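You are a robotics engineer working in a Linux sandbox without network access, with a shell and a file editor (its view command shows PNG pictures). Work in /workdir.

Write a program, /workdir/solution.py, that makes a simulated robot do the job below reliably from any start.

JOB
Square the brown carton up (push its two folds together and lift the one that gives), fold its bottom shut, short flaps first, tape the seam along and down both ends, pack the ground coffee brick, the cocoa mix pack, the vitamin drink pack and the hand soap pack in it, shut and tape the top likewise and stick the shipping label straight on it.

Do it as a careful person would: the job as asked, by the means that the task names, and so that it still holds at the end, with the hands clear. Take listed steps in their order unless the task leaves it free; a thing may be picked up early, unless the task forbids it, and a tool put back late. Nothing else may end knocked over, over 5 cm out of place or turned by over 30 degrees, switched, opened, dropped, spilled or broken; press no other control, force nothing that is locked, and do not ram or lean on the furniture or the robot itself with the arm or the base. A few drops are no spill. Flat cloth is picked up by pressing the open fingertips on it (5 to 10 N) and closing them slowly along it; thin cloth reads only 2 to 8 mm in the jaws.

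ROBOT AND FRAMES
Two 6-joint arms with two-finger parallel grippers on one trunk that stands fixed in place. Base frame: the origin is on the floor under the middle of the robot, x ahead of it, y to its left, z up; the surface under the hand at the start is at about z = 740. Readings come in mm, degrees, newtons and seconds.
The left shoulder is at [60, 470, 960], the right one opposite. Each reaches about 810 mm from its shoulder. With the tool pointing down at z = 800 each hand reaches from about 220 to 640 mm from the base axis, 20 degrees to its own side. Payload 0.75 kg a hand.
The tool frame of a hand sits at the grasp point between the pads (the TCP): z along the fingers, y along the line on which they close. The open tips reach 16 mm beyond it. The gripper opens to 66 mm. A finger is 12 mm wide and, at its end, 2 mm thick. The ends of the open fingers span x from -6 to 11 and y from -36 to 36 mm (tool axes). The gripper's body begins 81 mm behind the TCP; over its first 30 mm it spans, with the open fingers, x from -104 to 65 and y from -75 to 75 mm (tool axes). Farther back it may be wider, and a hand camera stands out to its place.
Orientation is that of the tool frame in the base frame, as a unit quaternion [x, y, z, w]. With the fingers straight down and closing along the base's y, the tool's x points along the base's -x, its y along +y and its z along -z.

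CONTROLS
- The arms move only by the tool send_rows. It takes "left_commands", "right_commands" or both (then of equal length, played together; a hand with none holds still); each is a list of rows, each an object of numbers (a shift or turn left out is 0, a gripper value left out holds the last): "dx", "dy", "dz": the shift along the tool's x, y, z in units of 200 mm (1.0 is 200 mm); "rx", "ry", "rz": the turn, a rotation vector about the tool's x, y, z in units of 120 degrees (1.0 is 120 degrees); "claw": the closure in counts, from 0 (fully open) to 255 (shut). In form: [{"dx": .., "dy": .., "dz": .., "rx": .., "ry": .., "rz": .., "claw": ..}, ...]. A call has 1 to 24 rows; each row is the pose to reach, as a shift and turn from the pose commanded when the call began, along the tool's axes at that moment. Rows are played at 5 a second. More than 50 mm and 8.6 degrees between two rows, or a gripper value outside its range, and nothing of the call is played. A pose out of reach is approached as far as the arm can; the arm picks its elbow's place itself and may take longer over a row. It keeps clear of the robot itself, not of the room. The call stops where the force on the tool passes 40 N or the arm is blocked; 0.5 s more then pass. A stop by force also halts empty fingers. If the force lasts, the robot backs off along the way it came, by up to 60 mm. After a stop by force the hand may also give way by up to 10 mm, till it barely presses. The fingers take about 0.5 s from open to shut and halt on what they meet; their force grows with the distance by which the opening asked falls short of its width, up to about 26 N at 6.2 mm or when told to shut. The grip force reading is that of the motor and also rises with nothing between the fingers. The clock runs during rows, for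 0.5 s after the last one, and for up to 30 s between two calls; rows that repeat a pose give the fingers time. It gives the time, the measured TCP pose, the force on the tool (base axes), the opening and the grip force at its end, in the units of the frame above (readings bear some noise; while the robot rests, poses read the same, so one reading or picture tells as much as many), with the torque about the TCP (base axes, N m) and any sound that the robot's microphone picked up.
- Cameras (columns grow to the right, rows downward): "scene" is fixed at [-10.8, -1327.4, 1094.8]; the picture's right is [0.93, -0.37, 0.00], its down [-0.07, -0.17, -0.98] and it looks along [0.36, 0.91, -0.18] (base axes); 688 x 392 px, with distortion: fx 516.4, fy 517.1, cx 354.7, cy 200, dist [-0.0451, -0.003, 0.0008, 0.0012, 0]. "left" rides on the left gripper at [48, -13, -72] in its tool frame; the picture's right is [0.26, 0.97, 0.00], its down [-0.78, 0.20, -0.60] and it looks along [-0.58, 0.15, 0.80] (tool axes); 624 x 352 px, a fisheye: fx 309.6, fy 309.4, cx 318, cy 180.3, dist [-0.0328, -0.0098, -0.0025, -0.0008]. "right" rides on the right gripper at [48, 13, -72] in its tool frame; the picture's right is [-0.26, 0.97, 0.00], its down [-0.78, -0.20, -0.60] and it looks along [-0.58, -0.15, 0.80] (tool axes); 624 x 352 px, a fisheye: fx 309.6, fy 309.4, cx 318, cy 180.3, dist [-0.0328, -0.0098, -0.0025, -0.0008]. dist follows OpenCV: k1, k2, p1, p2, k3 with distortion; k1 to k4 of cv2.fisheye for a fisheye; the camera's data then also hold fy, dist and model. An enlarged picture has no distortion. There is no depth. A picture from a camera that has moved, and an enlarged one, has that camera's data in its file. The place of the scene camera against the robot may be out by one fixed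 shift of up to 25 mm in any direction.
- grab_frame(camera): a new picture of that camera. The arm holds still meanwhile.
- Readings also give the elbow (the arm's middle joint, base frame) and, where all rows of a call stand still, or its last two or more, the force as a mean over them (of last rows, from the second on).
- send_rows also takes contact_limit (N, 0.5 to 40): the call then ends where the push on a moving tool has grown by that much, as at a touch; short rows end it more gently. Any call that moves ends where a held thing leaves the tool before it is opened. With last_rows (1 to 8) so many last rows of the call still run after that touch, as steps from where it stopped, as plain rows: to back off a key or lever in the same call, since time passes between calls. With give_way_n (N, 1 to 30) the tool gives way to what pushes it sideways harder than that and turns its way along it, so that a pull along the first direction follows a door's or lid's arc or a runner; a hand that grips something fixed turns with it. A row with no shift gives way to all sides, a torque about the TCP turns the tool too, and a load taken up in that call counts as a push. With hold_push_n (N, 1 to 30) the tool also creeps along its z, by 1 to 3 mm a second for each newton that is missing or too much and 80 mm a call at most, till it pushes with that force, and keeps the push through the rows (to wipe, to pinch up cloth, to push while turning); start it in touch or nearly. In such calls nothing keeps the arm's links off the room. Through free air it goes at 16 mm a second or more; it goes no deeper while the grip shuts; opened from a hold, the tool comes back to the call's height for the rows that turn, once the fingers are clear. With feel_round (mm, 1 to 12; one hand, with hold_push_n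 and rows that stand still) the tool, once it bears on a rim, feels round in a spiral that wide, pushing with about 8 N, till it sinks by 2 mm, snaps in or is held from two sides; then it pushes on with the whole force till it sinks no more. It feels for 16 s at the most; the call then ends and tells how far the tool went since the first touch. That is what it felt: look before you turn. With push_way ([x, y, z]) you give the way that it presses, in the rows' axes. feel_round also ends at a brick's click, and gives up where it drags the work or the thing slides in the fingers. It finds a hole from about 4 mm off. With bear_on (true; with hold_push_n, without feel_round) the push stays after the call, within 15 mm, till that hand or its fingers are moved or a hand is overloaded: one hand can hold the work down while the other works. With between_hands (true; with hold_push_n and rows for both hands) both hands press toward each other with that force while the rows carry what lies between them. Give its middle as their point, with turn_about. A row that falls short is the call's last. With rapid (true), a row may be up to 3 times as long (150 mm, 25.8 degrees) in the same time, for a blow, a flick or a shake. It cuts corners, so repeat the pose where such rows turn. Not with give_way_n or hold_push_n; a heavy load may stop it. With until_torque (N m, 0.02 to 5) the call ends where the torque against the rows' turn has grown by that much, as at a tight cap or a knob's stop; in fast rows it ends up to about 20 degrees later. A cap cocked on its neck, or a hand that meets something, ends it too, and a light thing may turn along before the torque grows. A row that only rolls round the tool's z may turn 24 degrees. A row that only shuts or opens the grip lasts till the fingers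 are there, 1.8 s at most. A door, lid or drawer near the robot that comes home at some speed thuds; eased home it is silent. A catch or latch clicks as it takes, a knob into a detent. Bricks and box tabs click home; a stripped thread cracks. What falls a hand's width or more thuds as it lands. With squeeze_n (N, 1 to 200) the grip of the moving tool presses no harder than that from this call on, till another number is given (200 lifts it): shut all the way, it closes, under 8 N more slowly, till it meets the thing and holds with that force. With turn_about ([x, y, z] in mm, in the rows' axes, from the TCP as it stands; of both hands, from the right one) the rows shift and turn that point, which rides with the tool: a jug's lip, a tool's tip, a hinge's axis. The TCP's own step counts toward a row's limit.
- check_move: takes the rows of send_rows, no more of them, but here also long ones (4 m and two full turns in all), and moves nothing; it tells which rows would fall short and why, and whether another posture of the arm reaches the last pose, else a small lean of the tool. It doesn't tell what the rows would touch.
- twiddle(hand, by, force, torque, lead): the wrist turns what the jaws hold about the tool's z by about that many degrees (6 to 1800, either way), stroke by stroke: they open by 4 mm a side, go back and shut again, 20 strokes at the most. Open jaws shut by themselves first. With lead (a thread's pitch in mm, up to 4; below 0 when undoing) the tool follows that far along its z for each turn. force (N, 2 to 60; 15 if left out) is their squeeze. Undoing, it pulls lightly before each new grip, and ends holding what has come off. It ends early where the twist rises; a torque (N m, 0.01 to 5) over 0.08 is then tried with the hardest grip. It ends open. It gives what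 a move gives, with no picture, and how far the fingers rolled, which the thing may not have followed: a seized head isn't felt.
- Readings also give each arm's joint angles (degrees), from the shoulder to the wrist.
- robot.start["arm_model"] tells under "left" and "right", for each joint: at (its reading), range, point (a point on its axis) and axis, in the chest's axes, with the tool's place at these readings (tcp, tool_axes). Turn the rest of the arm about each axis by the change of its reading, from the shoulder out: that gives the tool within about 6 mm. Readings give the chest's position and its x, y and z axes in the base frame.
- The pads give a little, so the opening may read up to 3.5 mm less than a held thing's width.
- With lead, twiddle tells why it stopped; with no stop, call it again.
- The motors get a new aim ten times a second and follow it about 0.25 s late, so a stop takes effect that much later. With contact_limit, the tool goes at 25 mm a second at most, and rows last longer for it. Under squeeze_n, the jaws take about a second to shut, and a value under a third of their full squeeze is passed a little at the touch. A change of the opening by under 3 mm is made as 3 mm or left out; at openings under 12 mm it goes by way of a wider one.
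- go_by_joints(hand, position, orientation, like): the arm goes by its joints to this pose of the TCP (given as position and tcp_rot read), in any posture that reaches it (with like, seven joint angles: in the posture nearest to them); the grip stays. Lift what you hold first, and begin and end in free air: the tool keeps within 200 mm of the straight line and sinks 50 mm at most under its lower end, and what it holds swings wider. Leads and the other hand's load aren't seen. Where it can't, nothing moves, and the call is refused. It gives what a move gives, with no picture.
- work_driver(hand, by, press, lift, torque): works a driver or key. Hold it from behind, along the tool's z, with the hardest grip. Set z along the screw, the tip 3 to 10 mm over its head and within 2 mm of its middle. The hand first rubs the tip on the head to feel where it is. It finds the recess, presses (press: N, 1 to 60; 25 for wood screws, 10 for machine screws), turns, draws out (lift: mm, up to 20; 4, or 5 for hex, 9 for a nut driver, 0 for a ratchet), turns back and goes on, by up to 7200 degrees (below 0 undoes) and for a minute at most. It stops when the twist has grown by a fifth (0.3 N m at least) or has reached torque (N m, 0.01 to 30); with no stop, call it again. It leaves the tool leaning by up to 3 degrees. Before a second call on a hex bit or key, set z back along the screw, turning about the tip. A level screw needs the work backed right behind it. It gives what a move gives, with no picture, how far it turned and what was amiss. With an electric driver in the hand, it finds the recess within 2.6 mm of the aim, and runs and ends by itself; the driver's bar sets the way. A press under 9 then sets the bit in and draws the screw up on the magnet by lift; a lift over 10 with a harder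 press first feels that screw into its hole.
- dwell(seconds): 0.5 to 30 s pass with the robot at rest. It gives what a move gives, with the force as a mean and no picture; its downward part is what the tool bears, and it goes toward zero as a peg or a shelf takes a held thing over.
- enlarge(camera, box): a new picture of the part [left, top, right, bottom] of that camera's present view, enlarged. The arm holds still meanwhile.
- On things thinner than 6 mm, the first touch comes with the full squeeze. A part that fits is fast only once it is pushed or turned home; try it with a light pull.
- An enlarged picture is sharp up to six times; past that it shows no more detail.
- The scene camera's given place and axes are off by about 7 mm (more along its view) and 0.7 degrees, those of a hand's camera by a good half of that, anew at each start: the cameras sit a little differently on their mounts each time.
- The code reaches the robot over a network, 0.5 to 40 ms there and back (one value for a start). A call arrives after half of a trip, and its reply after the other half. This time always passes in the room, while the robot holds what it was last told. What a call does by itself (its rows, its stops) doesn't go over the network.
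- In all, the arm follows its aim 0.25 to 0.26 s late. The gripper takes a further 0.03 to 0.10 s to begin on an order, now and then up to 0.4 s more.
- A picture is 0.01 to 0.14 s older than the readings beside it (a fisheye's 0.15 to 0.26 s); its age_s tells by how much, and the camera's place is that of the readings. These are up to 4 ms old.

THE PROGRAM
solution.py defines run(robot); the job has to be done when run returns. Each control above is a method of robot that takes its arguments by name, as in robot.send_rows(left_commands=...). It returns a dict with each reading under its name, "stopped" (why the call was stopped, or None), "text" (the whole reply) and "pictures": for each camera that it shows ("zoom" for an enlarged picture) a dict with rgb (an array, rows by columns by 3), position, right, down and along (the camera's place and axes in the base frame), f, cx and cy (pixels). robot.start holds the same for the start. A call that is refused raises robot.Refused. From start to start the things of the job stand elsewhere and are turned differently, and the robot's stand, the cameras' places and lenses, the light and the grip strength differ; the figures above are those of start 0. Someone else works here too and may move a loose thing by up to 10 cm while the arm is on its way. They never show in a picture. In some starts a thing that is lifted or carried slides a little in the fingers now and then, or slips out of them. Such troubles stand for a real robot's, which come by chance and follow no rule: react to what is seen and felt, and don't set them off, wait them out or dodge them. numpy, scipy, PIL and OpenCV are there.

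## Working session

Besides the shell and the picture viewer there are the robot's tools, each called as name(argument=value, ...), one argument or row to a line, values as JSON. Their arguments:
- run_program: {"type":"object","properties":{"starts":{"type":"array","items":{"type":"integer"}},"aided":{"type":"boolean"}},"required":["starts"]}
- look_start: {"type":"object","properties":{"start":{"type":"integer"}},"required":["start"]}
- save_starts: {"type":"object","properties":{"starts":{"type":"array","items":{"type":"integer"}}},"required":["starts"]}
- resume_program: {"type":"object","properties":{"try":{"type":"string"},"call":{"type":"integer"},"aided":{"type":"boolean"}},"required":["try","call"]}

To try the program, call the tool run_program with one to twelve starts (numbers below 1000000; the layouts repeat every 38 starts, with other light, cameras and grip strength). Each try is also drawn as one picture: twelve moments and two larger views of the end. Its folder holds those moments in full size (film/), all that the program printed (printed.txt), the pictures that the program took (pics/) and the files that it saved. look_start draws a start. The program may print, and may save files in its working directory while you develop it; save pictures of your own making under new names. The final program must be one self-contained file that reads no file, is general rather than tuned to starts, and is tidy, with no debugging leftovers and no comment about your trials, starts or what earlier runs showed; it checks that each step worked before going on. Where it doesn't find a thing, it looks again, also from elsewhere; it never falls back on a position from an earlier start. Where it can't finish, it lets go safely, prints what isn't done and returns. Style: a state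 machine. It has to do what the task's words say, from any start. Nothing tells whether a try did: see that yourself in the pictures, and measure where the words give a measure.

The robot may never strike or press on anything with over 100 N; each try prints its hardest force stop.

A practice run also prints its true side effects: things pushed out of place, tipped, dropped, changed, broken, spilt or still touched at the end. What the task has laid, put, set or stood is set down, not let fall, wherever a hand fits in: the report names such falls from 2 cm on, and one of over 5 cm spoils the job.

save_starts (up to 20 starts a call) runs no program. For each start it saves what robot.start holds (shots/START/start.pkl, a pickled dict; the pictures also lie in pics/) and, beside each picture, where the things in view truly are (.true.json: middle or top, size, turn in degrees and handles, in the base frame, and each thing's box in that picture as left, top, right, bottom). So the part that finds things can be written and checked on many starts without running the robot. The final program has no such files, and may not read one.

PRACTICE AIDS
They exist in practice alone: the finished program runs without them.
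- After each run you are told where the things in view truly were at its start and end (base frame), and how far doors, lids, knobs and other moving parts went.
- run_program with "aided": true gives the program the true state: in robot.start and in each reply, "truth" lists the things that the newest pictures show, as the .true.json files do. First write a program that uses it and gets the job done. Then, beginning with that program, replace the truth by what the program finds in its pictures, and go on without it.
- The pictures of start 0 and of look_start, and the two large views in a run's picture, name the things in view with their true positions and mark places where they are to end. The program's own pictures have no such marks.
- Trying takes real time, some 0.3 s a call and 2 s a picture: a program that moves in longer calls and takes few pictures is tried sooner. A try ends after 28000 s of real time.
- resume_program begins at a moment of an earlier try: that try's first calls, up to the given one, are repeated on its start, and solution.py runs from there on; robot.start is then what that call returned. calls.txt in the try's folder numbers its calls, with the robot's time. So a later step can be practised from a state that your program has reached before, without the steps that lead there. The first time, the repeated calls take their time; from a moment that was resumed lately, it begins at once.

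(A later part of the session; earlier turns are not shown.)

```bash
cd /workdir; cat dev/lib.py dev/steps.py
```

```text
import sys,os,pickle,time,json
from kin import *
from PIL import Image
np.set_printoptions(precision=1,suppress=True,linewidth=160)
SIDES=('left','right')
def pose_of(r,s): return T(r[s+'_position'],Rot.from_quat(r[s+'_tcp_rot']).as_matrix())
BAND=np.array([.2,.88,.62,.33,.35,.25]); BIAS=np.array([0,-.2,0,0,0,0])
KJ=np.array([2.8,4.5,4.3,0.9,1.45,0.25])
class Bot:
    verb=110
    def __init__(s,robot,resume=None,cal=None):
        s.cal=pickle.load(open(f'/workdir/dev/cal{cal}.pkl','rb')) if cal is not None else {k:dict(off=np.zeros(6),base=np.eye(4),cam=CAM[k]) for k in SIDES}
        s.push={k:[] for k in SIDES}; s.robot=robot; s.r=robot.start; s.n=0; s.mem={}; s.hist={}; s.truth={}
        if resume:
            h=pickle.load(open(f'/workdir/runs/{resume[0]}/hist.pkl','rb'))
            s.hist={k:v for k,v in h.items() if k<=resume[1]}
            st=pickle.loads(pickle.dumps(h[resume[1]])); s.cmd=st['cmd']; s.des=st['des']; s.qd=st['qd']; s.sg=st['sg']; s.claw=st['claw']; s.mem=st['mem']; s.n=resume[1]; s.r=st['r']; s.truth=st['truth']
        else:
            s.cmd={k:pose_of(s.r,k) for k in SIDES}; s.claw={k:0 for k in SIDES}
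            for t in s.r.get('truth',[]): s.truth[t['name']]=t
            s.des=dict(s.cmd); s.qd={k:s.q(k) for k in SIDES}; s.sg={k:np.zeros(6) for k in SIDES}
            s.mem['scene']={k:v for k,v in s.r['pictures']['scene'].items() if k!='rgb'}
            for k in SIDES: s.joints(k,shift(s.pose(k),[0,0,10]))
        s.fresh=set(s.truth)
    def call(s,name,**kw):
        r=getattr(s.robot,name)(**kw); s.n+=1
        if 'clock' in r: s.r={k:v for k,v in r.items() if k not in('pictures','truth')}
        for t in r.get('truth',[]): s.truth[t['name']]=t
        s.fresh=set(t['name'] for t in r.get('truth',[]))
        return r
    def save(s):
        s.hist[s.n]=pickle.loads(pickle.dumps(dict(cmd=s.cmd,des=s.des,qd=s.qd,sg=s.sg,claw=s.claw,mem=s.mem,r=s.r,truth=s.truth)))
        pickle.dump(s.hist,open('hist.pkl','wb'))
    def read(s,k): return pose_of(s.r,k)
    def pose(s,k): return s.cal[k]['base']@fk(k,s.q(k)+s.cal[k]['off'])
    def ik(s,k,M): return [q-s.cal[k]['off'] for q in ik(k,inv(s.cal[k]['base'])@M)]
    def force(s,k): return np.array(s.r.get(k+'_mean force',s.r[k+'_wrist_force']))
    def q(s,k): return np.delete(np.array(s.r[k+'_joint angles']),2)
    def width(s,k): return s.r[k+'_grip_width']
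    def comp(s,k,M):
        M=shift(M,s.mem.get('bias'+k,0)); sol=s.ik(k,M)
        if not sol: s.bad=s.__dict__.get('bad',0)+1; s.bad%10==1 and print('   ! unreachable',k,M[:3,3]); return M
        q=min(sol,key=lambda q:np.abs(q-s.qd[k]).sum())
        if margin(q)<0: print('   ! limit',k,q)
        s.sg[k]=np.clip(s.sg[k]+(q-s.qd[k])/0.12,-1,1); s.qd[k]=q
        W=np.zeros(6)
        for F,p in s.push[k]: W+=np.r_[F,np.cross(M[:3,:3]@np.asarray(p,float),F)]
        return fk(k,q+s.sg[k]*BAND+BIAS+jac(k,q).T@W/1000/KJ)
    def rows(s,paths,claws={},**kw):
        """paths: side -> list of poses, one a row"""
        n=max(len(p) for p in paths.values())
        for k,P in paths.items():
            q=s.qd[k]
            for M in P:
                sol=s.ik(k,M)
                if not sol: raise Exception(f'unreachable {k} {M[:3,3]}')
                q=min([q+(x-q+180)%360-180 for x in sol],key=lambda x:np.abs(x-q).sum())
                if margin(q)<1.5: raise Exception(f'limit {k} {q}')
        for i in range(0,n,24):
            a={}; C={}
            for k,P in paths.items():
                I=inv(s.cmd[k]); rows=[]; C[k]=[s.cmd[k]]
                for j in range(i,min(n,i+24)):
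                    M=s.comp(k,P[min(j,len(P)-1)]); last=C[k][-1]
                    f=max(np.linalg.norm(M[:3,3]-last[:3,3])/(145 if kw.get('rapid') else 49),ang(last[:3,:3].T@M[:3,:3])/(25 if kw.get('rapid') else 8.5))
                    if f>1: M=lerp(last,M,1/f)
                    C[k].append(M)
                    D=I@M; d=D[:3,3]/200; r=rv(D[:3,:3])/120
                    row=dict(dx=d[0],dy=d[1],dz=d[2],rx=r[0],ry=r[1],rz=r[2])
                    if k in claws:
                        c=claws[k]; c=c[min(j,len(c)-1)] if hasattr(c,'__len__') else c
                        row['claw']=s.claw[k]=c
                    rows.append({a:float(b) for a,b in row.items()})
                a[k+'_commands']=rows
            r=s.call('send_rows',**a,**kw)
            for k,P in paths.items():
                s.cmd[k]=C[k][-1]; s.des[k]=P[min(min(n,i+24)-1,len(P)-1)].copy()
                if r['stopped']:
                    m=s.read(k); s.des[k]=s.pose(k); s.qd[k]=s.q(k); s.cmd[k]=m
                    if "row's line" in r['stopped']:
                        c=[lerp(A,B,t) for A,B in zip(C[k],C[k][1:]) for t in np.linspace(0,1,11)]
                        s.cmd[k]=min(c,key=lambda A:np.linalg.norm(A[:3,3]-m[:3,3])+ang(A[:3,:3].T@m[:3,:3]))
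            s.save()
            extra=[l for l in r['text'].split('\n') if not l.startswith(('left_','right_','chest','clock')) and 'joints allow' not in l]
            extra=[e[:s.verb] for e in extra if not e.startswith("stops so far")]
            if extra: print("   !",s.n,extra)
            if r['stopped']: break
        return r
    def move(s,left=None,right=None,v=30,w=6.5,hold=0,claws={},**kw):
        """through waypoints (equal numbers for both hands), v mm and w degrees a row"""
        W={k:(p if isinstance(p,list) else [p]) for k,p in (('left',left),('right',right)) if p is not None}
        m=max(len(p) for p in W.values()); paths={k:[] for k in W}; cur={k:s.des[k] for k in W}
        for i in range(m):
            nx={k:W[k][min(i,len(W[k])-1)] for k in W}
            n=max(1,*[int(np.ceil(max(np.linalg.norm(nx[k][:3,3]-cur[k][:3,3])/v,ang(cur[k][:3,:3].T@nx[k][:3,:3])/w)-1e-6)) for k in W])
            for k in W: paths[k]+=[lerp(cur[k],nx[k],(j+1)/n) for j in range(n)]
            cur=nx
        for k in W: paths[k]+=[cur[k]]*hold
        return s.rows(paths,claws,**kw)
    def grip(s,k,c,n=1,**kw): return s.rows({k:[s.des[k]]*n},{k:c},**kw)
    def joints(s,k,M,like=None):
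        sol=[q for q in s.ik(k,M) if margin(q)>0]; like=min(sol,key=lambda q:np.abs(q-(s.q(k) if like is None else like)).sum()); M=fk(k,like)
        kw=dict(like=[float(x) for x in np.insert(like,2,0)])
        r=s.call('go_by_joints',hand=k,position=M[:3,3].tolist(),orientation=Rot.from_matrix(M[:3,:3]).as_quat().tolist(),**kw)
        s.cmd[k]=s.read(k); s.des[k]=s.pose(k); s.qd[k]=s.q(k); s.save()
        if r['stopped']: print('  ! joints',r['stopped'])
        return r
    def sync(s,k): return s.joints(k,shift(s.pose(k),[0,0,5]))
    def true(s,k,q): return s.cal[k]['base']@fk(k,q+s.cal[k]['off'])
    def swing(s,k,M,like=None,v=35,w=7,**kw):
        sol=[q for q in s.ik(k,M) if margin(q)>0]; q0=s.qd[k]; q1=min(sol,key=lambda q:np.abs(q-(q0 if like is None else like)).sum())
        P=[s.true(k,q0+(q1-q0)*t) for t in np.linspace(0,1,400)]
        d=np.r_[0,np.cumsum([max(np.linalg.norm(A[:3,3]-B[:3,3])/v,ang(A[:3,:3].T@B[:3,:3])/w,np.abs(q1-q0).max()/399/10) for A,B in zip(P,P[1:])])]
        n=max(1,int(np.ceil(d[-1]))); r=s.rows({k:[P[min(399,np.searchsorted(d,d[-1]*(i+1)/n-1e-9))] for i in range(n)]},**kw)
        if np.abs(s.q(k)-q1).max()>8: print('   ! swing ended at',s.q(k),'for',q1)
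        return r
    def settle(s,k,M,n=2,tol=1.5):
        for i in range(n):
            P=s.pose(k); d=M[:3,3]-P[:3,3]; dR=M[:3,:3]@P[:3,:3].T
            if np.linalg.norm(d)<tol and ang(dR)<0.7: break
            s.move(**{k:T(s.des[k][:3,3]+d,dR@s.des[k][:3,:3])})
    def dwell(s,t=0.5):
        r=s.call('dwell',seconds=t); s.save(); return r
    def pic(s,cam,box=None,name=None):
        r=s.call('grab_frame',camera=cam) if box is None else s.call('enlarge',camera=cam,box=[int(b) for b in box])
        s.save(); p=list(r['pictures'].values())[0]
        if cam!='scene' and box is None:
            C=s.pose(cam)@s.cal[cam]['cam']; p.update(position=C[:3,3],right=C[:3,0],down=C[:3,1],along=C[:3,2])
        if name: Image.fromarray(p['rgb']).save(f'v_{s.n:03d}_{name}.png')
        return p
    def zoom(s,pt,size=500,name='z'):
        """scene camera, enlarged round a point"""
        c=s.mem.get('scene')
        if c is None: c=s.mem['scene']={k:v for k,v in s.pic('scene').items() if k!='rgb'}
        d=np.asarray(pt,float)-c['position']; z=d@c['along']; u=c['cx']+c['f']*(d@c['right'])/z; v=c['cy']+c['f']*(d@c['down'])/z
        w=min(343,size*c['f']/z/2); h=w*392/688
        u=np.clip(u,w,688-w); v=np.clip(v,h,392-h)
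        return s.pic('scene',[u-w,v-h,u+w,v+h],name)
    def show(s,tag='',sides=SIDES):
        print(f'[{s.n}] t={s.r["clock"]} {tag}')
        for k in sides:
            P=s.pose(k); print(f'    {k[0]}: p',P[:3,3],'lag',P[:3,3]-s.des[k][:3,3],rv(P[:3,:3]@s.des[k][:3,:3].T),'F',s.force(k),'w',s.width(k),'q',np.round(s.q(k)).astype(int))
    def brief(s,tag=''):
        t=s.truth; c=t.get('brown carton',{})
        print(f'[{s.n}] {tag}',' '.join(f"{k[0]}{s.pose(k)[:3,3]} F{np.round(s.force(k)).astype(int)}" for k in SIDES),'| c',c.get('centre'),c.get('yaw'),c.get('tilt'),'W',t['brown carton left wall']['now'],t.get('brown carton right wall',{}).get('now'))
    def carton(s):
        t=s.truth; c=t.get('brown carton',{}); 
        print('    carton',c.get('centre'),'yaw',c.get('yaw'),'tilt',c.get('tilt'),' '.join(f"{n[13:].replace(' bottom flap','B').replace(' top flap','T').replace(' wall','W')}={v['now']:.0f}{'' if n in s.fresh else '?'}" for n,v in sorted(t.items()) if 'now' in v))
    def thing(s,n):
        t=s.truth.get(n,{}); print('   ',n,'' if n in s.fresh else '(old)',{k:v for k,v in t.items() if k not in('name','box')})

    def lag(s,k): return s.pose(k)[:3,3]-s.des[k][:3,3]
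    def touch(s,k,d,dist,step=3,f=5,lag=3.5):
        """step along d till the arm stops following and the force has risen"""
        d=unit(d); s.move(**{k:shift(s.des[k],d*step)}); l0=s.lag(k)@d; f0=s.force(k)@d
        for i in range(int(dist/step)):
            s.move(**{k:shift(s.des[k],d*step)})
            l=s.lag(k)@d; F=s.force(k)@d
            if s.verb>200: print('     touch',s.pose(k)[:3,3],round(l,1),round(F,1))
            if l0-l>lag and f0-F>f: return True
            l0=max(l0,l); f0=max(f0,F)
        return False
def lean(deg,d):
    d=unit(d); return aimx(np.sin(np.radians(deg))*d-np.cos(np.radians(deg))*Z,d)
def sc(a): return np.sin(np.radians(a)),np.cos(np.radians(a))

def gunframe(t):
    """truth -> frame at the roller's middle (x=u, y=w, z=n); gun lying on its side"""
    R=rot(Z,t['yaw']); return T(np.array(t['centre'])+R@[142,-51,0],R)
def gunat(p,d,alpha,up=Z):
    d=unit(d); s,c=sc(alpha); u=-(c*d+s*up); w=-(s*d-c*up)
    return T(p,np.column_stack([u,w,np.cross(u,w)]))
def refit_gun(b,k='right'):
    """practice only: correct the in-hand pose from the truth of centre and handle"""
    t=b.truth['red tape gun']; G=b.pose(k)@inv(b.mem['H']); c=ap(G,[-142,51,0]); h=ap(G,[-235,34,0])
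    a=unit(c-h); e=unit(np.array(t['centre'])-t['handles'][0]); R=Rot.from_rotvec(np.cross(a,e)).as_matrix()
    m=(c+h)/2; mt=(np.array(t['centre'])+t['handles'][0])/2
    b.mem['H']=inv(T(mt-R@m,R)@G)@b.pose(k)
def gun(b,k='right'):
    t=b.truth['red tape gun']; G=b.pose(k)@inv(b.mem['H']); c=ap(G,[-142,51,0]); h=ap(G,[-235,34,0])
    print(f'[{b.n}] roller',G[:3,3],'des',(b.des[k]@inv(b.mem['H']))[:3,3],'F',b.force(k),'w',b.width(k),'gun err c',t['centre']-c,'h',t['handles'][0]-h,'' if 'red tape gun' in b.fresh else 'old')
def zoomhand(b,k,pt,px=100,name='h'):
    from cam import project
    C=b.pose(k)@b.cal[k]['cam']; p=dict(position=C[:3,3],right=C[:3,0],down=C[:3,1],along=C[:3,2],f=309.6,cx=318,cy=180.3,model='fisheye',dist=[-0.0328,-0.0098,-0.0025,-0.0008])
    u,v=project(p,pt); u=np.clip(u,px,624-px); v=np.clip(v,px,352-px); return b.pic(k,[u-px,v-px,u+px,v+px],name)
TIP=np.array([6,0,16.]); END=np.array([0,0,16.])
def tip(p,R,t=TIP): return T(np.asarray(p,float)-R@t,R)
def st(b,tag,cam='scene'):
    b.pic(cam); print(b.n,tag,*[f"{k[0]} tip {ap(b.pose(k),END)} F {b.force(k)}" for k in SIDES]); b.carton()
def clamp(c,e,r,half,p=35):
    s,k=sc(p); e=unit(e); r=unit(r); return tip(np.asarray(c,float)+e*half,aimx(-(k*e+s*r),-r),np.array([-6,0,16.]))
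def dense(W,v=20,w=4):
    P=[W[0]]
    for A,B in zip(W,W[1:]):
        n=max(1,int(np.ceil(max(np.linalg.norm(A[:3,3]-B[:3,3])/v,ang(A[:3,:3].T@B[:3,:3])/w))))
        P+=[lerp(A,B,(j+1)/n) for j in range(n)]
    return P
def branches(k,W,ikf=ik):
    """for each wrist branch at the first pose: (least margin, biggest step, q first, q last)"""
    P=dense(W); S=[ikf(k,M) for M in P]
    if any(not s for s in S): return [(-99,0,None,None)]
    out=[]
    for q in S[0]:
        q0=q; m=margin(q); st=0
        for s in S[1:]:
            c=[q+(x-q+180)%360-180 for x in s]; n=min(c,key=lambda x:np.abs(x-q).sum())
            st=max(st,np.abs(n-q).max()); q=n; m=min(m,margin(q))
        out.append((round(m),round(st),np.round(q0).astype(int),np.round(q).astype(int)))
    return sorted(out,key=lambda o:-o[0])
def lying(x,y,yaw=0): R=rot(Z,yaw); return T([x,y,815],R@np.column_stack([np.cross(Z,X),Z,X]))
def standing(x,y,back,up=-1,h=127): 
    z=up*Z; return T([x,y,740+h],np.column_stack([np.cross(back,z),back,z]))
def plan(b,k,W):
    r=branches(k,W,lambda k,M:b.ik(k,M)); r=min(r,key=lambda o:(o[0]<6,-o[0] if o[0]<6 else np.abs(o[2]-b.q(k)).sum())); print('   plan',k,r); return r[2]
def parts(b,*keys):
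    for n,t in sorted(b.truth.items()):
        if n in b.fresh and any(k in n for k in keys): print('   ',n[6:],{k:v for k,v in t.items() if k not in('name','box','moves','shut_open','foot_top_z')})
def hinge(b,name):
    t=b.truth['brown carton '+name+' flap']; return np.array(t['pivot']),unit(t['axis'])
def flapgrip(h,out,phi,r,x):
    """tool on a flap opened outward by phi, TCP r from the hinge"""
    s,c=sc(phi); d=s*out+c*Z; return T(h+r*d,aimx(-d,x))
def fs(b,tag=''):
    b.pic('scene'); t=b.truth; c=t['brown carton']
    print(b.n,tag,*[f"{k[0]}{np.round(ap(b.pose(k),END)).astype(int)} F{np.round(b.force(k)).astype(int)} w{b.width(k):.0f}" for k in SIDES],"|",c["centre"],c['yaw'],c['tilt'],' '.join(f"{n[13]}{n.split()[3][0].upper()}={v['now']:.0f}{'' if n in b.fresh else '?'}" for n,v in sorted(t.items()) if 'now' in v and 'back wall' not in n and 'right wall' not in n))
def ok(b,r):
    if r['stopped']: fs(b,'STOP'); b.zoom([400,-150,900],600); raise Exception('stopped')
def leant(az,deg,flip=1):
    """hand's body displaced toward az; flip 1: fisheye on the upper side"""
    a=unit(az); s,c=sc(deg); return aimx(-s*a-c*Z,-a*flip)
def both(L): return {k:[d[k] for d in L] for k in SIDES}
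def arc(h,n,phi,r): s,c=sc(phi); return h+r*(s*n+c*Z)
def goto(b,k,W,claw=None,up=40):
    q=plan(b,k,W); b.swing(k,shift(W[0],[0,0,up]),like=q,claws={} if claw is None else {k:claw})
def frame(b,end='bottom'):
    hs=[hinge(b,n+' '+end)[0] for n in ('front','back','left','right')]
    c=np.mean(hs,0); c[2]=(hs[0][2]+hs[1][2])/2; u=hinge(b,'back '+end)[1]*[1,1,0]; u=unit(u*np.sign(u[0])); return c,u,np.cross(Z,u)
from lib import *
import lib
L,R_='left','right'
DRY=hasattr(lib,'DRY')
def fr(b,end):
    if DRY: return b.mem['dry']
    return frame(b,end)
def spread_left(b,F):
    c,u,v=F; h=c+77*v; ax=np.cross(Z,v)
    G0=T(h+58*Z,leant(-u,24,-1))
    def G(phi): return about(G0,h,ax,phi)
    A=T(G0[:3,3],G(14)[:3,:3])
    W=[A@T([0,0,-45]),A,G(14),G(40),G(60),G(80),G(60),G(40)]
    goto(b,L,W,60,0); b.move(left=W[1],v=12); b.move(left=W[2],v=4,claws={L:[110,160,210,255]}); b.grip(L,255)
    ok(b,b.move(left=W[3:],v=10)); b.grip(L,100); b.move(left=[W[-1]@T([0,0,-50]),shift(W[-1]@T([0,0,-60]),[0,110,30])])
def short(b,F,sg):
    """sg 1 far, -1 near"""
    c,u,v=F; k=R_; n=-sg*u; h=c+sg*110*u-4*Z+18*v; ax=np.cross(Z,n)
    G0=T(h+60*Z,leant(-v,16,-1))
    def G(phi): return about(G0,h,ax,phi)
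    sy=-np.sign(G0[:3,1]@n)
    def Fg(w): return np.array([0,w/2*sy,16])
    def P(phi,r,l,w,y=0): return tip(arc(h,n,phi,r)-y*v,G(l)[:3,:3],Fg(w))
    A=T(G0[:3,3],G(8)[:3,:3])
    W1=[A@T([0,0,-42]),A,G(8),G(25),G(57)]
    W2=[P(59,44,57,w) for w in (20,42,64)]
    W3=[P(phi,r,le,64,3) for phi,r,le in ((70,44,50),(80,44,38),(92,44,25),(110,44,10),(122,44,5))]
    W4=[shift(P(100,48,5,64,3),10*Z),shift(P(90,48,5,64,3),105*Z)]
    goto(b,k,W1+W2+W3+W4,60,0); ok(b,b.move(right=W1[1:3],v=12)); b.grip(k,255)
    ok(b,b.move(right=W1[3:],v=8))
    b.push[k]=[(-3*Z,Fg(0))]
    b.rows({k:[W2[0]]*2+[W2[1]]*2+[W2[2]]*2},{k:[178,178,93,93,8,8]})
    b.push[k]=[(-3*Z,Fg(64))]
    ok(b,b.move(right=W3,v=7,hold=1)); fs(b,'deep'); b.push[k]=[]
    b.move(right=W4,v=15); fs(b,'short')
def longs(b,F):
    c,u,v=F; k=R_; l=L
    b.move(right=shift(b.des[k],-170*v+15*Z),claws={k:255})
    s,co=sc(30); R=rot(u,-15)@aimx(s*u-co*Z,-v); Fg=np.array([0,34*np.sign(R[:,1]@u),16])
    W=[tip(c+a*u+36*v+z*Z,R,Fg) for a,z in ((58,110),(58,45),(54,15),(47,-2))]
    goto(b,l,W,0,0); b.move(left=W[1],v=12); b.push[l]=[(-4*Z,END)]; b.move(left=W[2],v=6); b.push[l]=[(-8*Z,END)]; b.move(left=W[3],v=5); fs(b,'hold')
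    c,u,v=fr(b,b.mem['end']); h=c-75*v+35*u; R=leant(-v,45,1)
    def P(phi,r=58): s,co=sc(phi); return tip(arc(h,v,phi,r)+7*(-co*v+s*Z),R,END)
    W=[shift(P(0),-30*v+60*Z),shift(P(0),-15*v)]+[P(a) for a in range(0,91,15)]
    goto(b,k,W,255,0); b.move(right=W[1],v=12); ok(b,b.move(right=W[2:6],v=6))
    b.push[k]=[(-4*Z+3*v,END)]; ok(b,b.move(right=W[6:8],v=6)); b.push[k]=[(-9*Z,END)]; b.move(right=W[8],v=5); fs(b,'right long')
    b.push[l]=[]; b.move(left=[b.des[l]@T([0,0,-90]),shift(b.des[l]@T([0,0,-90]),60*v+30*Z)],v=14)
    h=c+75*v-45*u; R=rot(v,-15)@leant(v,40,1)
    def P(phi,r=58): s,co=sc(phi); return tip(arc(h,-v,phi,r)+7*(co*v+s*Z),R,END)
    W=[shift(P(-36),45*v+80*Z),shift(P(-36),40*v),P(-36),P(-15)]+[P(a) for a in range(0,91,15)]
    goto(b,l,W,255,0); b.move(left=W[1:3],v=12); ok(b,b.move(left=W[3:-2],v=7))
    b.push[l]=[(-6*Z,END)]; b.move(left=W[-2:],v=6); fs(b,'shut')
    b.push[l]=[]; b.move(left=shift(b.des[l],15*v+75*Z),v=12)
    R=rot(Z,-20)@leant(-u,38,-1)
    W=[tip(c-62*u+z*Z,R,END) for z in (75,55,3)]
    goto(b,l,W,0,0); b.move(left=W[1],v=12); b.push[l]=[(-10*Z,END)]; b.move(left=W[2],v=7)
    b.push[k]=[]; b.move(right=shift(b.des[k],-100*v+110*Z),v=20); fs(b,'span')
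def fetch_gun(b):
    k=R_; G=gunframe(b.truth['red tape gun']); s,co=sc(30); H=T([-40-142,34,-10],aimx([s,0,-co],X)); b.mem['H']=H; b.mem['G0']=G
    W=[shift(G@H,[0,0,150]),G@H@T([0,0,-50]),G@H]
    goto(b,k,W,90,60); b.move(right=W,v=20); b.grip(k,255); b.mem['biasright']=np.array([-2,0,11.]); b.move(right=shift(W[-1],[0,0,200]),v=15)
def gunpose(b,F,a,z,al): c,u,v=F; return gunat(c+a*u+z*Z,-u,al)@b.mem['H']
def put_gun(b):
    k=R_; G=b.mem['G0']; H=b.mem['H']; W=[shift(G@H,200*Z),shift(G@H,30*Z),shift(G@H,-2*Z)]
    b.push[k]=[]; b.mem['biasright']=np.array([0,0,6.]); goto(b,k,W,None,60); b.move(right=W[1],v=20); b.move(right=W[2],v=6)
    b.mem['biasright']=0*Z; b.move(right=W[2]); b.grip(k,90,3); b.move(right=[G@H@T([0,0,-50]),shift(G@H,200*Z)],v=20)
def clamps(C,sgx,pitch,gap,up=1):
    """C: frame at the clamp axis (x=u,y=v); up: housing up (1) or down"""
    out={}
    for k,sg in ((L,1),(R_,-1)):
        s,c=sc(pitch); z=-sg*c*Y-s*Z; R=aimx(z,-up*Z); t=np.array([-6. if up*pitch>0 else 11. if pitch else 0,0,16])
        if abs(pitch)<1: t=np.array([2.5,0,16])
        M=T(sg*(78.7+gap)*Y,R)@T(-np.array([2.5,0,16]))
        out[k]=C@shift(M,sg*Y*(8.5*abs(s)))
    return out
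def claw(w): return float(np.clip(255*(1-w/66),0,255))
def settle(b,**W):
    for i in range(2):
        e={k:M[:3,3]-b.pose(k)[:3,3] for k,M in W.items()}
        if DRY or max(np.linalg.norm(x) for x in e.values())<2: break
        for k in e: b.mem['bias'+k]=b.mem.get('bias'+k,0)+e[k]
        b.move(**W)
    print('   settle',i,{k[0]:(b.mem.get('bias'+k),M[:3,3]-b.pose(k)[:3,3]) for k,M in W.items()})
def packframe(b,name):
    t=b.truth[name]; return T(t['centre'],rot(Z,t['yaw'])),np.array(t['size'])
def above(k,M,z,reach=560):
    """M lifted to height z, leant toward the shoulder as far as the reach asks"""
    M=T([*M[:2,3],z],M[:3,:3]); d=unit((SH[k]-M[:3,3])*[1,1,0])
    for a in range(0,50,2):
        N=about(M,M[:3,3],np.cross(Z,d),a)
        if np.linalg.norm(ap(N,[0,0,-200])-SH[k])<reach: break
    return N
def carry(b,name,D,lean=0,off=0,high=980):
    """D: pose of the pack's middle at the end; its x is the tool's x"""
    k=L; P,sz=packframe(b,name); s,c=sc(lean); H=T([off,0,sz[2]/2-3],aimx([s,0,-c],X))
    opts=[]
    for f in (0,180):
        G=P@T(R=rot(Z,f))@H; E=D@H; W=[shift(G,45*Z),G,above(k,G,high)]
        for q in b.ik(k,G):
            for qe in b.ik(k,E):
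                if min(margin(q),margin(qe))>8 and q[4]>0 and qe[4]>0: opts.append((np.abs(q-qe).sum()+.3*np.abs(q-b.q(k)).sum()+3*max(0,70-q[2]),f,q,qe,W))
    _,f,q,qe,W=min(opts,key=lambda o:o[0]); E=D@H; print('   carry',name,np.round(q),np.round(qe))
    b.swing(k,W[2],like=q,claws={k:claw(sz[1]+14)}); b.move(left=W[0],v=25); settle(b,left=W[0]); ok(b,b.move(left=W[1],v=10))
    b.grip(k,255,2,squeeze_n=10); print('   grip',b.width(k),b.r['left_grip_force'],b.lag(k)); b.move(left=shift(W[1],40*Z),v=10); print('   lifted',b.force(k),b.lag(k))
    E1=shift(E,(95 if high>950 else 50)*Z)
    b.move(left=W[2],v=25); b.swing(k,above(k,E,high),like=qe); b.move(left=E1,v=20); settle(b,left=E1); b.pic('scene'); b.pic(k,name='l')
    print('   in hand',ap(b.pose(k)@inv(H),[0,0,0])-b.truth[name]['centre'])
    ok(b,b.move(left=shift(E,25*Z),v=15)); settle(b,left=b.des[k]); ok(b,b.move(left=E,v=6)); print('   down',b.force(k),b.lag(k))
    b.grip(k,claw(sz[1]+10),3); b.move(left=[E@T([0,0,-30]),E1,above(k,E,high)],v=15); b.pic(k); b.thing(name); print('   aimed',D[:3,3])
def flapholds(C,phi,lean=14):
    """both hands on the long flaps, spread by phi"""
    out={}
    for k,sg in ((L,1),(R_,-1)):
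        G=T([0,sg*77,58],leant(-X,20 if sg>0 else -5,-1)); ax=np.cross(Z,sg*Y); h=np.array([0,sg*77,0])
        out[k]=C@T(about(G,h,ax,phi)[:3,3],about(G,h,ax,max(phi,lean))[:3,:3])
    return out
def cframe(F): c,u,v=F; return T(c,np.column_stack([u,v,Z]))
def back(w,d): return {k:M@T([0,0,-d]) for k,M in w.items()}
def up(w,d): return {k:shift(M,d*Z) for k,M in w.items()}
```

```bash
cd /workdir; ls -ld --time-style=full-iso runs/* | awk '{print $6,$7,$9}' | sed -n '1p;10p;20p;40,60p'; cat dev/kin.py dev/cam.py; cat an/design.py; nproc; free -g
```

```text
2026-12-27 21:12:10.584629575 runs/002_start0
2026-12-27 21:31:42.900629575 runs/010_start19
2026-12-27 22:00:56.360629575 runs/020_start18
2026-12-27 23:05:35.692629575 runs/040_start18
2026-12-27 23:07:03.972629575 runs/041_start18
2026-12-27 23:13:27.492629575 runs/042_start18
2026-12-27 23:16:48.052629575 runs/043_start18
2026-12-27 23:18:25.056629575 runs/044_start18
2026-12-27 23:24:28.384629575 runs/045_start18
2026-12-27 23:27:18.824629575 runs/046_start18
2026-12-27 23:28:32.932629575 runs/047_start18
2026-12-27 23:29:53.000629575 runs/048_start18
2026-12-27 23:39:53.908629575 runs/049_start18
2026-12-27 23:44:23.624629575 runs/050_start18
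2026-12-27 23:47:41.852629575 runs/051_start18
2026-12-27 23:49:21.176629575 runs/052_start18
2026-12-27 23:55:08.460629575 runs/053_start18
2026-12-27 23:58:56.972629575 runs/054_start18
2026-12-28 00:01:32.368629575 runs/055_start18
import numpy as np
from scipy.spatial.transform import Rotation as Rot
X,Y,Z=np.eye(3)
def unit(v):
    v=np.asarray(v,float); return v/np.linalg.norm(v)
def rot(axis,deg): return Rot.from_rotvec(unit(axis)*np.radians(deg)).as_matrix()
def T(p=(0,0,0),R=None):
    M=np.eye(4); M[:3,3]=p
    if R is not None: M[:3,:3]=R
    return M
def inv(M):
    return T(-M[:3,:3].T@M[:3,3],M[:3,:3].T)
def ap(M,p): return np.asarray(p,float)@M[:3,:3].T+M[:3,3]
def aim(z,y):
    z=unit(z); y=np.asarray(y,float); y=unit(y-z*(y@z)); return np.column_stack([np.cross(y,z),y,z])
def aimx(z,x):
    z=unit(z); x=np.asarray(x,float); x=unit(x-z*(x@z)); return np.column_stack([x,np.cross(z,x),z])
DOWN=aim(-Z,Y)
def rv(R): return np.degrees(Rot.from_matrix(R).as_rotvec())
def ang(R): return float(np.linalg.norm(rv(R)))
def lerp(A,B,t):
    r=Rot.from_matrix(A[:3,:3].T@B[:3,:3]).as_rotvec()
    return T(A[:3,3]+(B[:3,3]-A[:3,3])*t,A[:3,:3]@Rot.from_rotvec(r*t).as_matrix())
def shift(M,d): return T(M[:3,3]+np.asarray(d,float),M[:3,:3])
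def about(M,p,axis,deg):
    R=rot(axis,deg); p=np.asarray(p,float); return T(p+R@(M[:3,3]-p),R@M[:3,:3])
SH={'left':np.array([60,470,960.]),'right':np.array([60,-470,960.])}
SG={'left':-1,'right':1}
LIM=np.array([[-175,175],[-104,70],[2,178],[-175,175],[-105,126],[-175,175]],float)
F0=np.array([[0,0,1],[0,1,0],[-1,0,0.]])   # tool axes in the wrist frame (x forward)
def fk(side,q,all=False):
    s=SG[side]
    R0=rot(Z,s*q[0]); R1=R0@rot(Y,q[1]); e=SH[side]+R1@[60,0,300.]
    R2=R1@rot(Y,q[2]-90); w=e+R2@[300.,0,0]
    R=R2@rot(X,s*q[3])@rot(Y,q[4])@rot(X,s*q[5])
    M=T(w+R@[200.,0,0],R@F0)
    return (M,e,w) if all else M
def ik(side,M):
    """both wrist solutions; None if out of reach"""
    s=SG[side]; w=M[:3,3]-200*M[:3,2]-SH[side]
    q0=np.degrees(np.arctan2(w[1],w[0])); r=np.hypot(w[0],w[1]); d=np.hypot(r,w[2])
    L1=np.hypot(60,300);L2=300
    if d>L1+L2-0.01 or d<30: return []
    a=np.degrees(np.arccos((L1**2+d*d-L2**2)/(2*L1*d))); b=np.degrees(np.arccos((L1**2+L2**2-d*d)/(2*L1*L2)))
    off=np.degrees(np.arctan2(60,300))
    q1=90-np.degrees(np.arctan2(w[2],r))-a-off; q2=180-b+off
    Rw=(rot(Z,q0)@rot(Y,q1+q2-90)).T@M[:3,:3]@F0.T
    q4=np.degrees(np.arccos(np.clip(Rw[0,0],-1,1)))
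    q3=np.degrees(np.arctan2(Rw[1,0],-Rw[2,0])); q5=np.degrees(np.arctan2(Rw[0,1],Rw[0,2]))
    wr=lambda a:(a+180)%360-180
    return [np.array([s*q0,q1,q2,s*q3,q4,s*q5]),np.array([s*q0,q1,q2,s*wr(q3+180),-q4,s*wr(q5+180)])]
def margin(q): return float(np.min(np.minimum(q-LIM[:,0],LIM[:,1]-q)))
def jac(side,q):
    """6x6: tool velocity (mm, rad) per rad of each joint"""
    s=SG[side]; R0=rot(Z,s*q[0]); R1=R0@rot(Y,q[1]); e=SH[side]+R1@[60,0,300.]
    R2=R1@rot(Y,q[2]-90); w=e+R2@[300.,0,0]; R3=R2@rot(X,s*q[3]); R4=R3@rot(Y,q[4]); p=w+R4@[200.,0,0]
    A=[s*Z,R0@Y,R0@Y,s*R2@X,R3@Y,s*R4@X]; P=[SH[side],SH[side],e,w,w,w]
    return np.array([np.r_[np.cross(a,p-o),a] for a,o in zip(A,P)]).T
def _cam(s):
    R=np.array([[.26*s,.97,0],[-.78,.2*s,-.6],[-.58,.15*s,.8]]).T; u,_,v=np.linalg.svd(R); return T([48,-13*s,-72],u@v)
CAM={'left':_cam(1),'right':_cam(-1)}
def look(side,target,along,roll,dist):
    """tool pose whose camera looks at target along a direction; roll: azimuth of tool x"""
    a=unit(along); x=rot(Z,roll)@X; C=CAM[side][:3,:3]
    A=aimx(a,x); B=aimx(C[:,2],X); R=A@B.T
    return T(np.asarray(target,float)-a*dist-R@CAM[side][:3,3],R)
import numpy as np, cv2, json
from PIL import Image
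def load(f):
    p=json.load(open(f.replace('.png','.json'))); p={k:(np.array(v) if isinstance(v,list) else v) for k,v in p.items()}
    p['rgb']=np.array(Image.open(f).convert('RGB')); return p
def camR(p):
    R=np.column_stack([p['right'],p['down'],p['along']]); u,_,v=np.linalg.svd(R); return u@v
def project(p,P):
    c=(np.asarray(P,float)-p['position'])@camR(p); x,y,z=c[...,0],c[...,1],c[...,2]
    m=p.get('model'); d=p.get('dist')
    if m=='fisheye':
        r=np.hypot(x,y)+1e-9; t=np.arctan2(r,z); t2=t*t
        s=t*(1+t2*(d[0]+t2*(d[1]+t2*(d[2]+t2*d[3]))))/r; s=np.where(t>1.45,1e3,s); a,b=x*s,y*s
    else:
        z=np.maximum(z,1e-3); a,b=x/z,y/z
        if m=='radial':
            r2=np.minimum(a*a+b*b,1.5); k=1+r2*(d[0]+r2*(d[1]+r2*d[4]))
            a,b=a*k+2*d[2]*a*b+d[3]*(r2+2*a*a),b*k+d[2]*(r2+2*b*b)+2*d[3]*a*b
    return np.stack([p['cx']+p['f']*a,p['cy']+p.get('fy',p['f'])*b],-1)
def ray(p,uv):
    uv=np.asarray(uv,float); a=(uv[...,0]-p['cx'])/p['f']; b=(uv[...,1]-p['cy'])/p.get('fy',p['f']); m=p.get('model'); d=p.get('dist')
    if m=='fisheye':
        r=np.hypot(a,b)+1e-9; t=r.copy()
        for i in range(12):
            t2=t*t; t=r/(1+t2*(d[0]+t2*(d[1]+t2*(d[2]+t2*d[3]))))
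        v=np.stack([a/r*np.sin(t),b/r*np.sin(t),np.cos(t)],-1)
    else:
        if m=='radial':
            a0,b0=a,b
            for i in range(8):
                r2=a*a+b*b; k=1+r2*(d[0]+r2*(d[1]+r2*d[4]))
                a,b=(a0-2*d[2]*a*b-d[3]*(r2+2*a*a))/k,(b0-d[2]*(r2+2*b*b)-2*d[3]*a*b)/k
        v=np.stack([a,b,np.ones_like(a)],-1); v=v/np.linalg.norm(v,axis=-1,keepdims=True)
    return v@camR(p).T
def hit(p,uv,z):
    r=ray(p,uv); return p['position']+r*((z-p['position'][2])/r[...,2])[...,None]
def ortho(p,o,u,v,w,h,res=1.0,grid=0):
    """picture of the plane through o; u to the right, v down; w,h in mm, centred"""
    a=(np.arange(int(w/res))*res-w/2); b=(np.arange(int(h/res))*res-h/2)
    P=np.asarray(o,float)+a[None,:,None]*np.asarray(u,float)+b[:,None,None]*np.asarray(v,float)
    m=project(p,P).astype(np.float32); im=cv2.remap(p['rgb'],m[...,0],m[...,1],cv2.INTER_CUBIC)
    if grid:
        for g in np.arange(-1000,1000,grid):
            x=int((g+w/2)/res); y=int((g+h/2)/res); c=(0,255,255) if g==0 else (0,160,0)
            if 0<=x<im.shape[1]: im[::3,x]=c; cv2.putText(im,str(g),(x+1,10),0,0.35,(255,255,255))
            if 0<=y<im.shape[0]: im[y,::3]=c; cv2.putText(im,str(g),(1,y-1),0,0.35,(255,255,255))
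    return im
import sys,json,glob,pickle; sys.path.insert(0,'src')
from a_geometry import *
np.set_printoptions(precision=1,suppress=True,linewidth=160)
rng=np.random.default_rng(0)
lay=[]
for n in range(20):
    th={}
    for f in glob.glob(f'shots/{n}/pics/*.true.json'):
        for t in json.load(open(f))['things']: th[t['name']]=t
    if 'brown carton' not in th: continue
    O=[]
    for k,t in th.items():
        M=flat_pose(*t['centre'][:2],t['yaw'],0)
        if k=='brown carton':
            P=[(a,b,750) for a in (-108,-35,40,150,257) for b in (-125,125)]+[(-110,0,748),(260,0,750),(40,60,750),(40,-60,750)]
            O.append(at(M,P)); g=M@pose((385,60,0)); O.append(at(g,[(55,0,798),(-55,0,798),(0,55,798),(0,-55,798)]))
        elif k.split()[0] in('ground','cocoa','vitamin','hand','shipping'):
            s=t['size']; O.append(at(M,[(a*s[0]/2,b*s[1]/2,t['foot_top_z'][1]) for a in(-1,1) for b in(-1,1)]))
    if len(O)==7: lay.append(O)
print(len(lay))
def cam(k,q,x):
    return pose(x[6:9])@forward(k,q+x[:6])@nominal_mount(k)@pose(x[9:12],turn_matrix(x[12:15]))
def proj(C,P):
    c=(P-C[:3,3])@C[:3,:3]; r=np.hypot(c[:,0],c[:,1]); t=np.arctan2(r,c[:,2]); return c[:,:2]*(309.6*t*(1-.033*t*t)/r)[:,None]
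def info(k,q):
    C=cam(k,q,np.zeros(15)); Cs=[cam(k,q,e*.01) for e in np.eye(15)]; fb=finger_boxes(forward(k,q),66,4); out=[]
    for O in lay:
        P=np.concatenate(O); idx=np.concatenate([[i]*len(o) for i,o in enumerate(O)]); uv=proj(C,P)
        ok=(abs(uv[:,0])<270)&(abs(uv[:,1])<165)&(np.hypot(*uv.T)<290)&~hidden(C[:3,3],P,fb)
        J=np.zeros((len(P),2,30+21)); o=0 if k==LEFT else 15
        for j in range(15): J[:,:,o+j]=(proj(Cs[j],P)-uv)/.01
        cen=np.array([O[i].mean(0) for i in idx])
        for j,d in enumerate((X+0*P,Y+0*P,np.cross(Z,P-cen)*np.pi/180)):
            D=(proj(C,P+d*.01)-uv)/.01
            for i in range(7): J[idx==i,:,30+3*i+j]=D[idx==i]
        J=J[ok].reshape(-1,51); Jv=J[:,o+9:o+15]*[.5,.5,.5,.12,.12,.12]
        out.append(J.T@np.linalg.solve(Jv@Jv.T+.5**2*np.eye(len(J)),J) if len(J) else np.zeros((51,51)))
    return np.array(out)
cands=[]
for k in SIDES:
    n=0
    while n<450:
        y=rng.uniform(-120,420) if k==LEFT else rng.uniform(-620,0)
        tgt=vec(rng.uniform(350,560),y+rng.uniform(-200,200),750); eye=vec(rng.uniform(240,520),y,rng.uniform(960,1120))
        Cm=nominal_mount(k); R=aim(tgt-eye,rot(Z,rng.uniform(0,360))@X)@Cm[:3,:3].T; M=pose(eye-R@Cm[:3,3],R)
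        S=[q for q in inverse(k,M) if q[4]>15 and joint_margin(q)>15]
        if not S or reach(k,M)>560: continue
        P=skin(hand_boxes(M,66),40)
        if P[:,2].min()<885 or (P[P[:,1]<0,0].max(initial=0)>590) or P[P[:,0]<230,2].min(initial=2000)<920: continue
        q=np.round(S[0]); cands.append((k,q,info(k,q))); n+=1
sig=np.r_[[3]*6,[15]*3,[4]*3,[.5]*3]; A=np.tile(np.diag(1/np.r_[sig,sig,[300]*21]**2),(len(lay),1,1))
work={LEFT:[(57,37,68,-6,51,58),(39,40,92,81,44,64),(40,29,72,41,59,111),(56,41,83,2,55,57),(62,54,62,-27,61,-131),(58,38,100,90,-49,42),(20,23,119,2,38,20)],
      RIGHT:[(31,16,101,20,62,29),(13,22,130,92,54,35),(41,-8,109,57,38,-87),(92,-9,140,-116,42,75),(-21,15,136,100,18,54),(7,24,126,89,68,-55)]}
# errors of the tool against the carton's frame, and of each thing against it
G=[]
for O in lay:
    c=O[[len(o) for o in O].index(14)].mean(0); ic=[len(o) for o in O].index(14); rows=[]
    def rel(p):
        J=np.zeros((3,51)); J[:,30+3*ic:33+3*ic]=-np.column_stack([X,Y,np.cross(Z,p-c)*np.pi/180]); return J
    for k in SIDES:
        for q in work[k]:
            q=np.array(q,float); J=rel(forward(k,q)[:3,3]); o=0 if k==LEFT else 15; J[:,o:o+6]=jacobian(k,q)[:3]*np.pi/180; J[:,o+6:o+9]=np.eye(3); rows.append(J)
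    for i in range(7):
        J=rel(O[i].mean(0))[:2]; J[:,30+3*i:32+3*i]+=np.eye(2); rows.append(J*.5)
    G.append(np.vstack(rows))
G=np.array(G)
def cost(A): return np.mean(np.einsum('lij,lji->l',G,np.linalg.solve(A,G.transpose(0,2,1)))/13)
for N in (6,8):
    ch=[]; B=A.copy()
    for i in range(2*N):
        k=SIDES[i%2]; j=min((j for j in range(len(cands)) if cands[j][0]==k),key=lambda j:cost(B+cands[j][2])); ch.append(j); B=B+cands[j][2]
    for i in range(2*N):
        B=B-cands[ch[i]][2]; k=SIDES[i%2]; ch[i]=min((j for j in range(len(cands)) if cands[j][0]==k and j not in ch[:i]+ch[i+1:]),key=lambda j:cost(B+cands[j][2])); B=B+cands[ch[i]][2]
    print(N,'rms',np.sqrt(cost(B)),'per layout',np.sqrt(np.einsum('lij,lji->l',G,np.linalg.solve(B,G.transpose(0,2,1)))/13))
    for k in SIDES:
        for j in ch:
            if cands[j][0]==k: q=cands[j][1]; C=forward(k,q)@nominal_mount(k); print(k,tuple(int(x) for x in q),C[:3,3],C[:3,2]*10)
2
               total        used        free      shared  buff/cache   available
Mem:               3           0           3           0           0           3
Swap:              0           0           0
```

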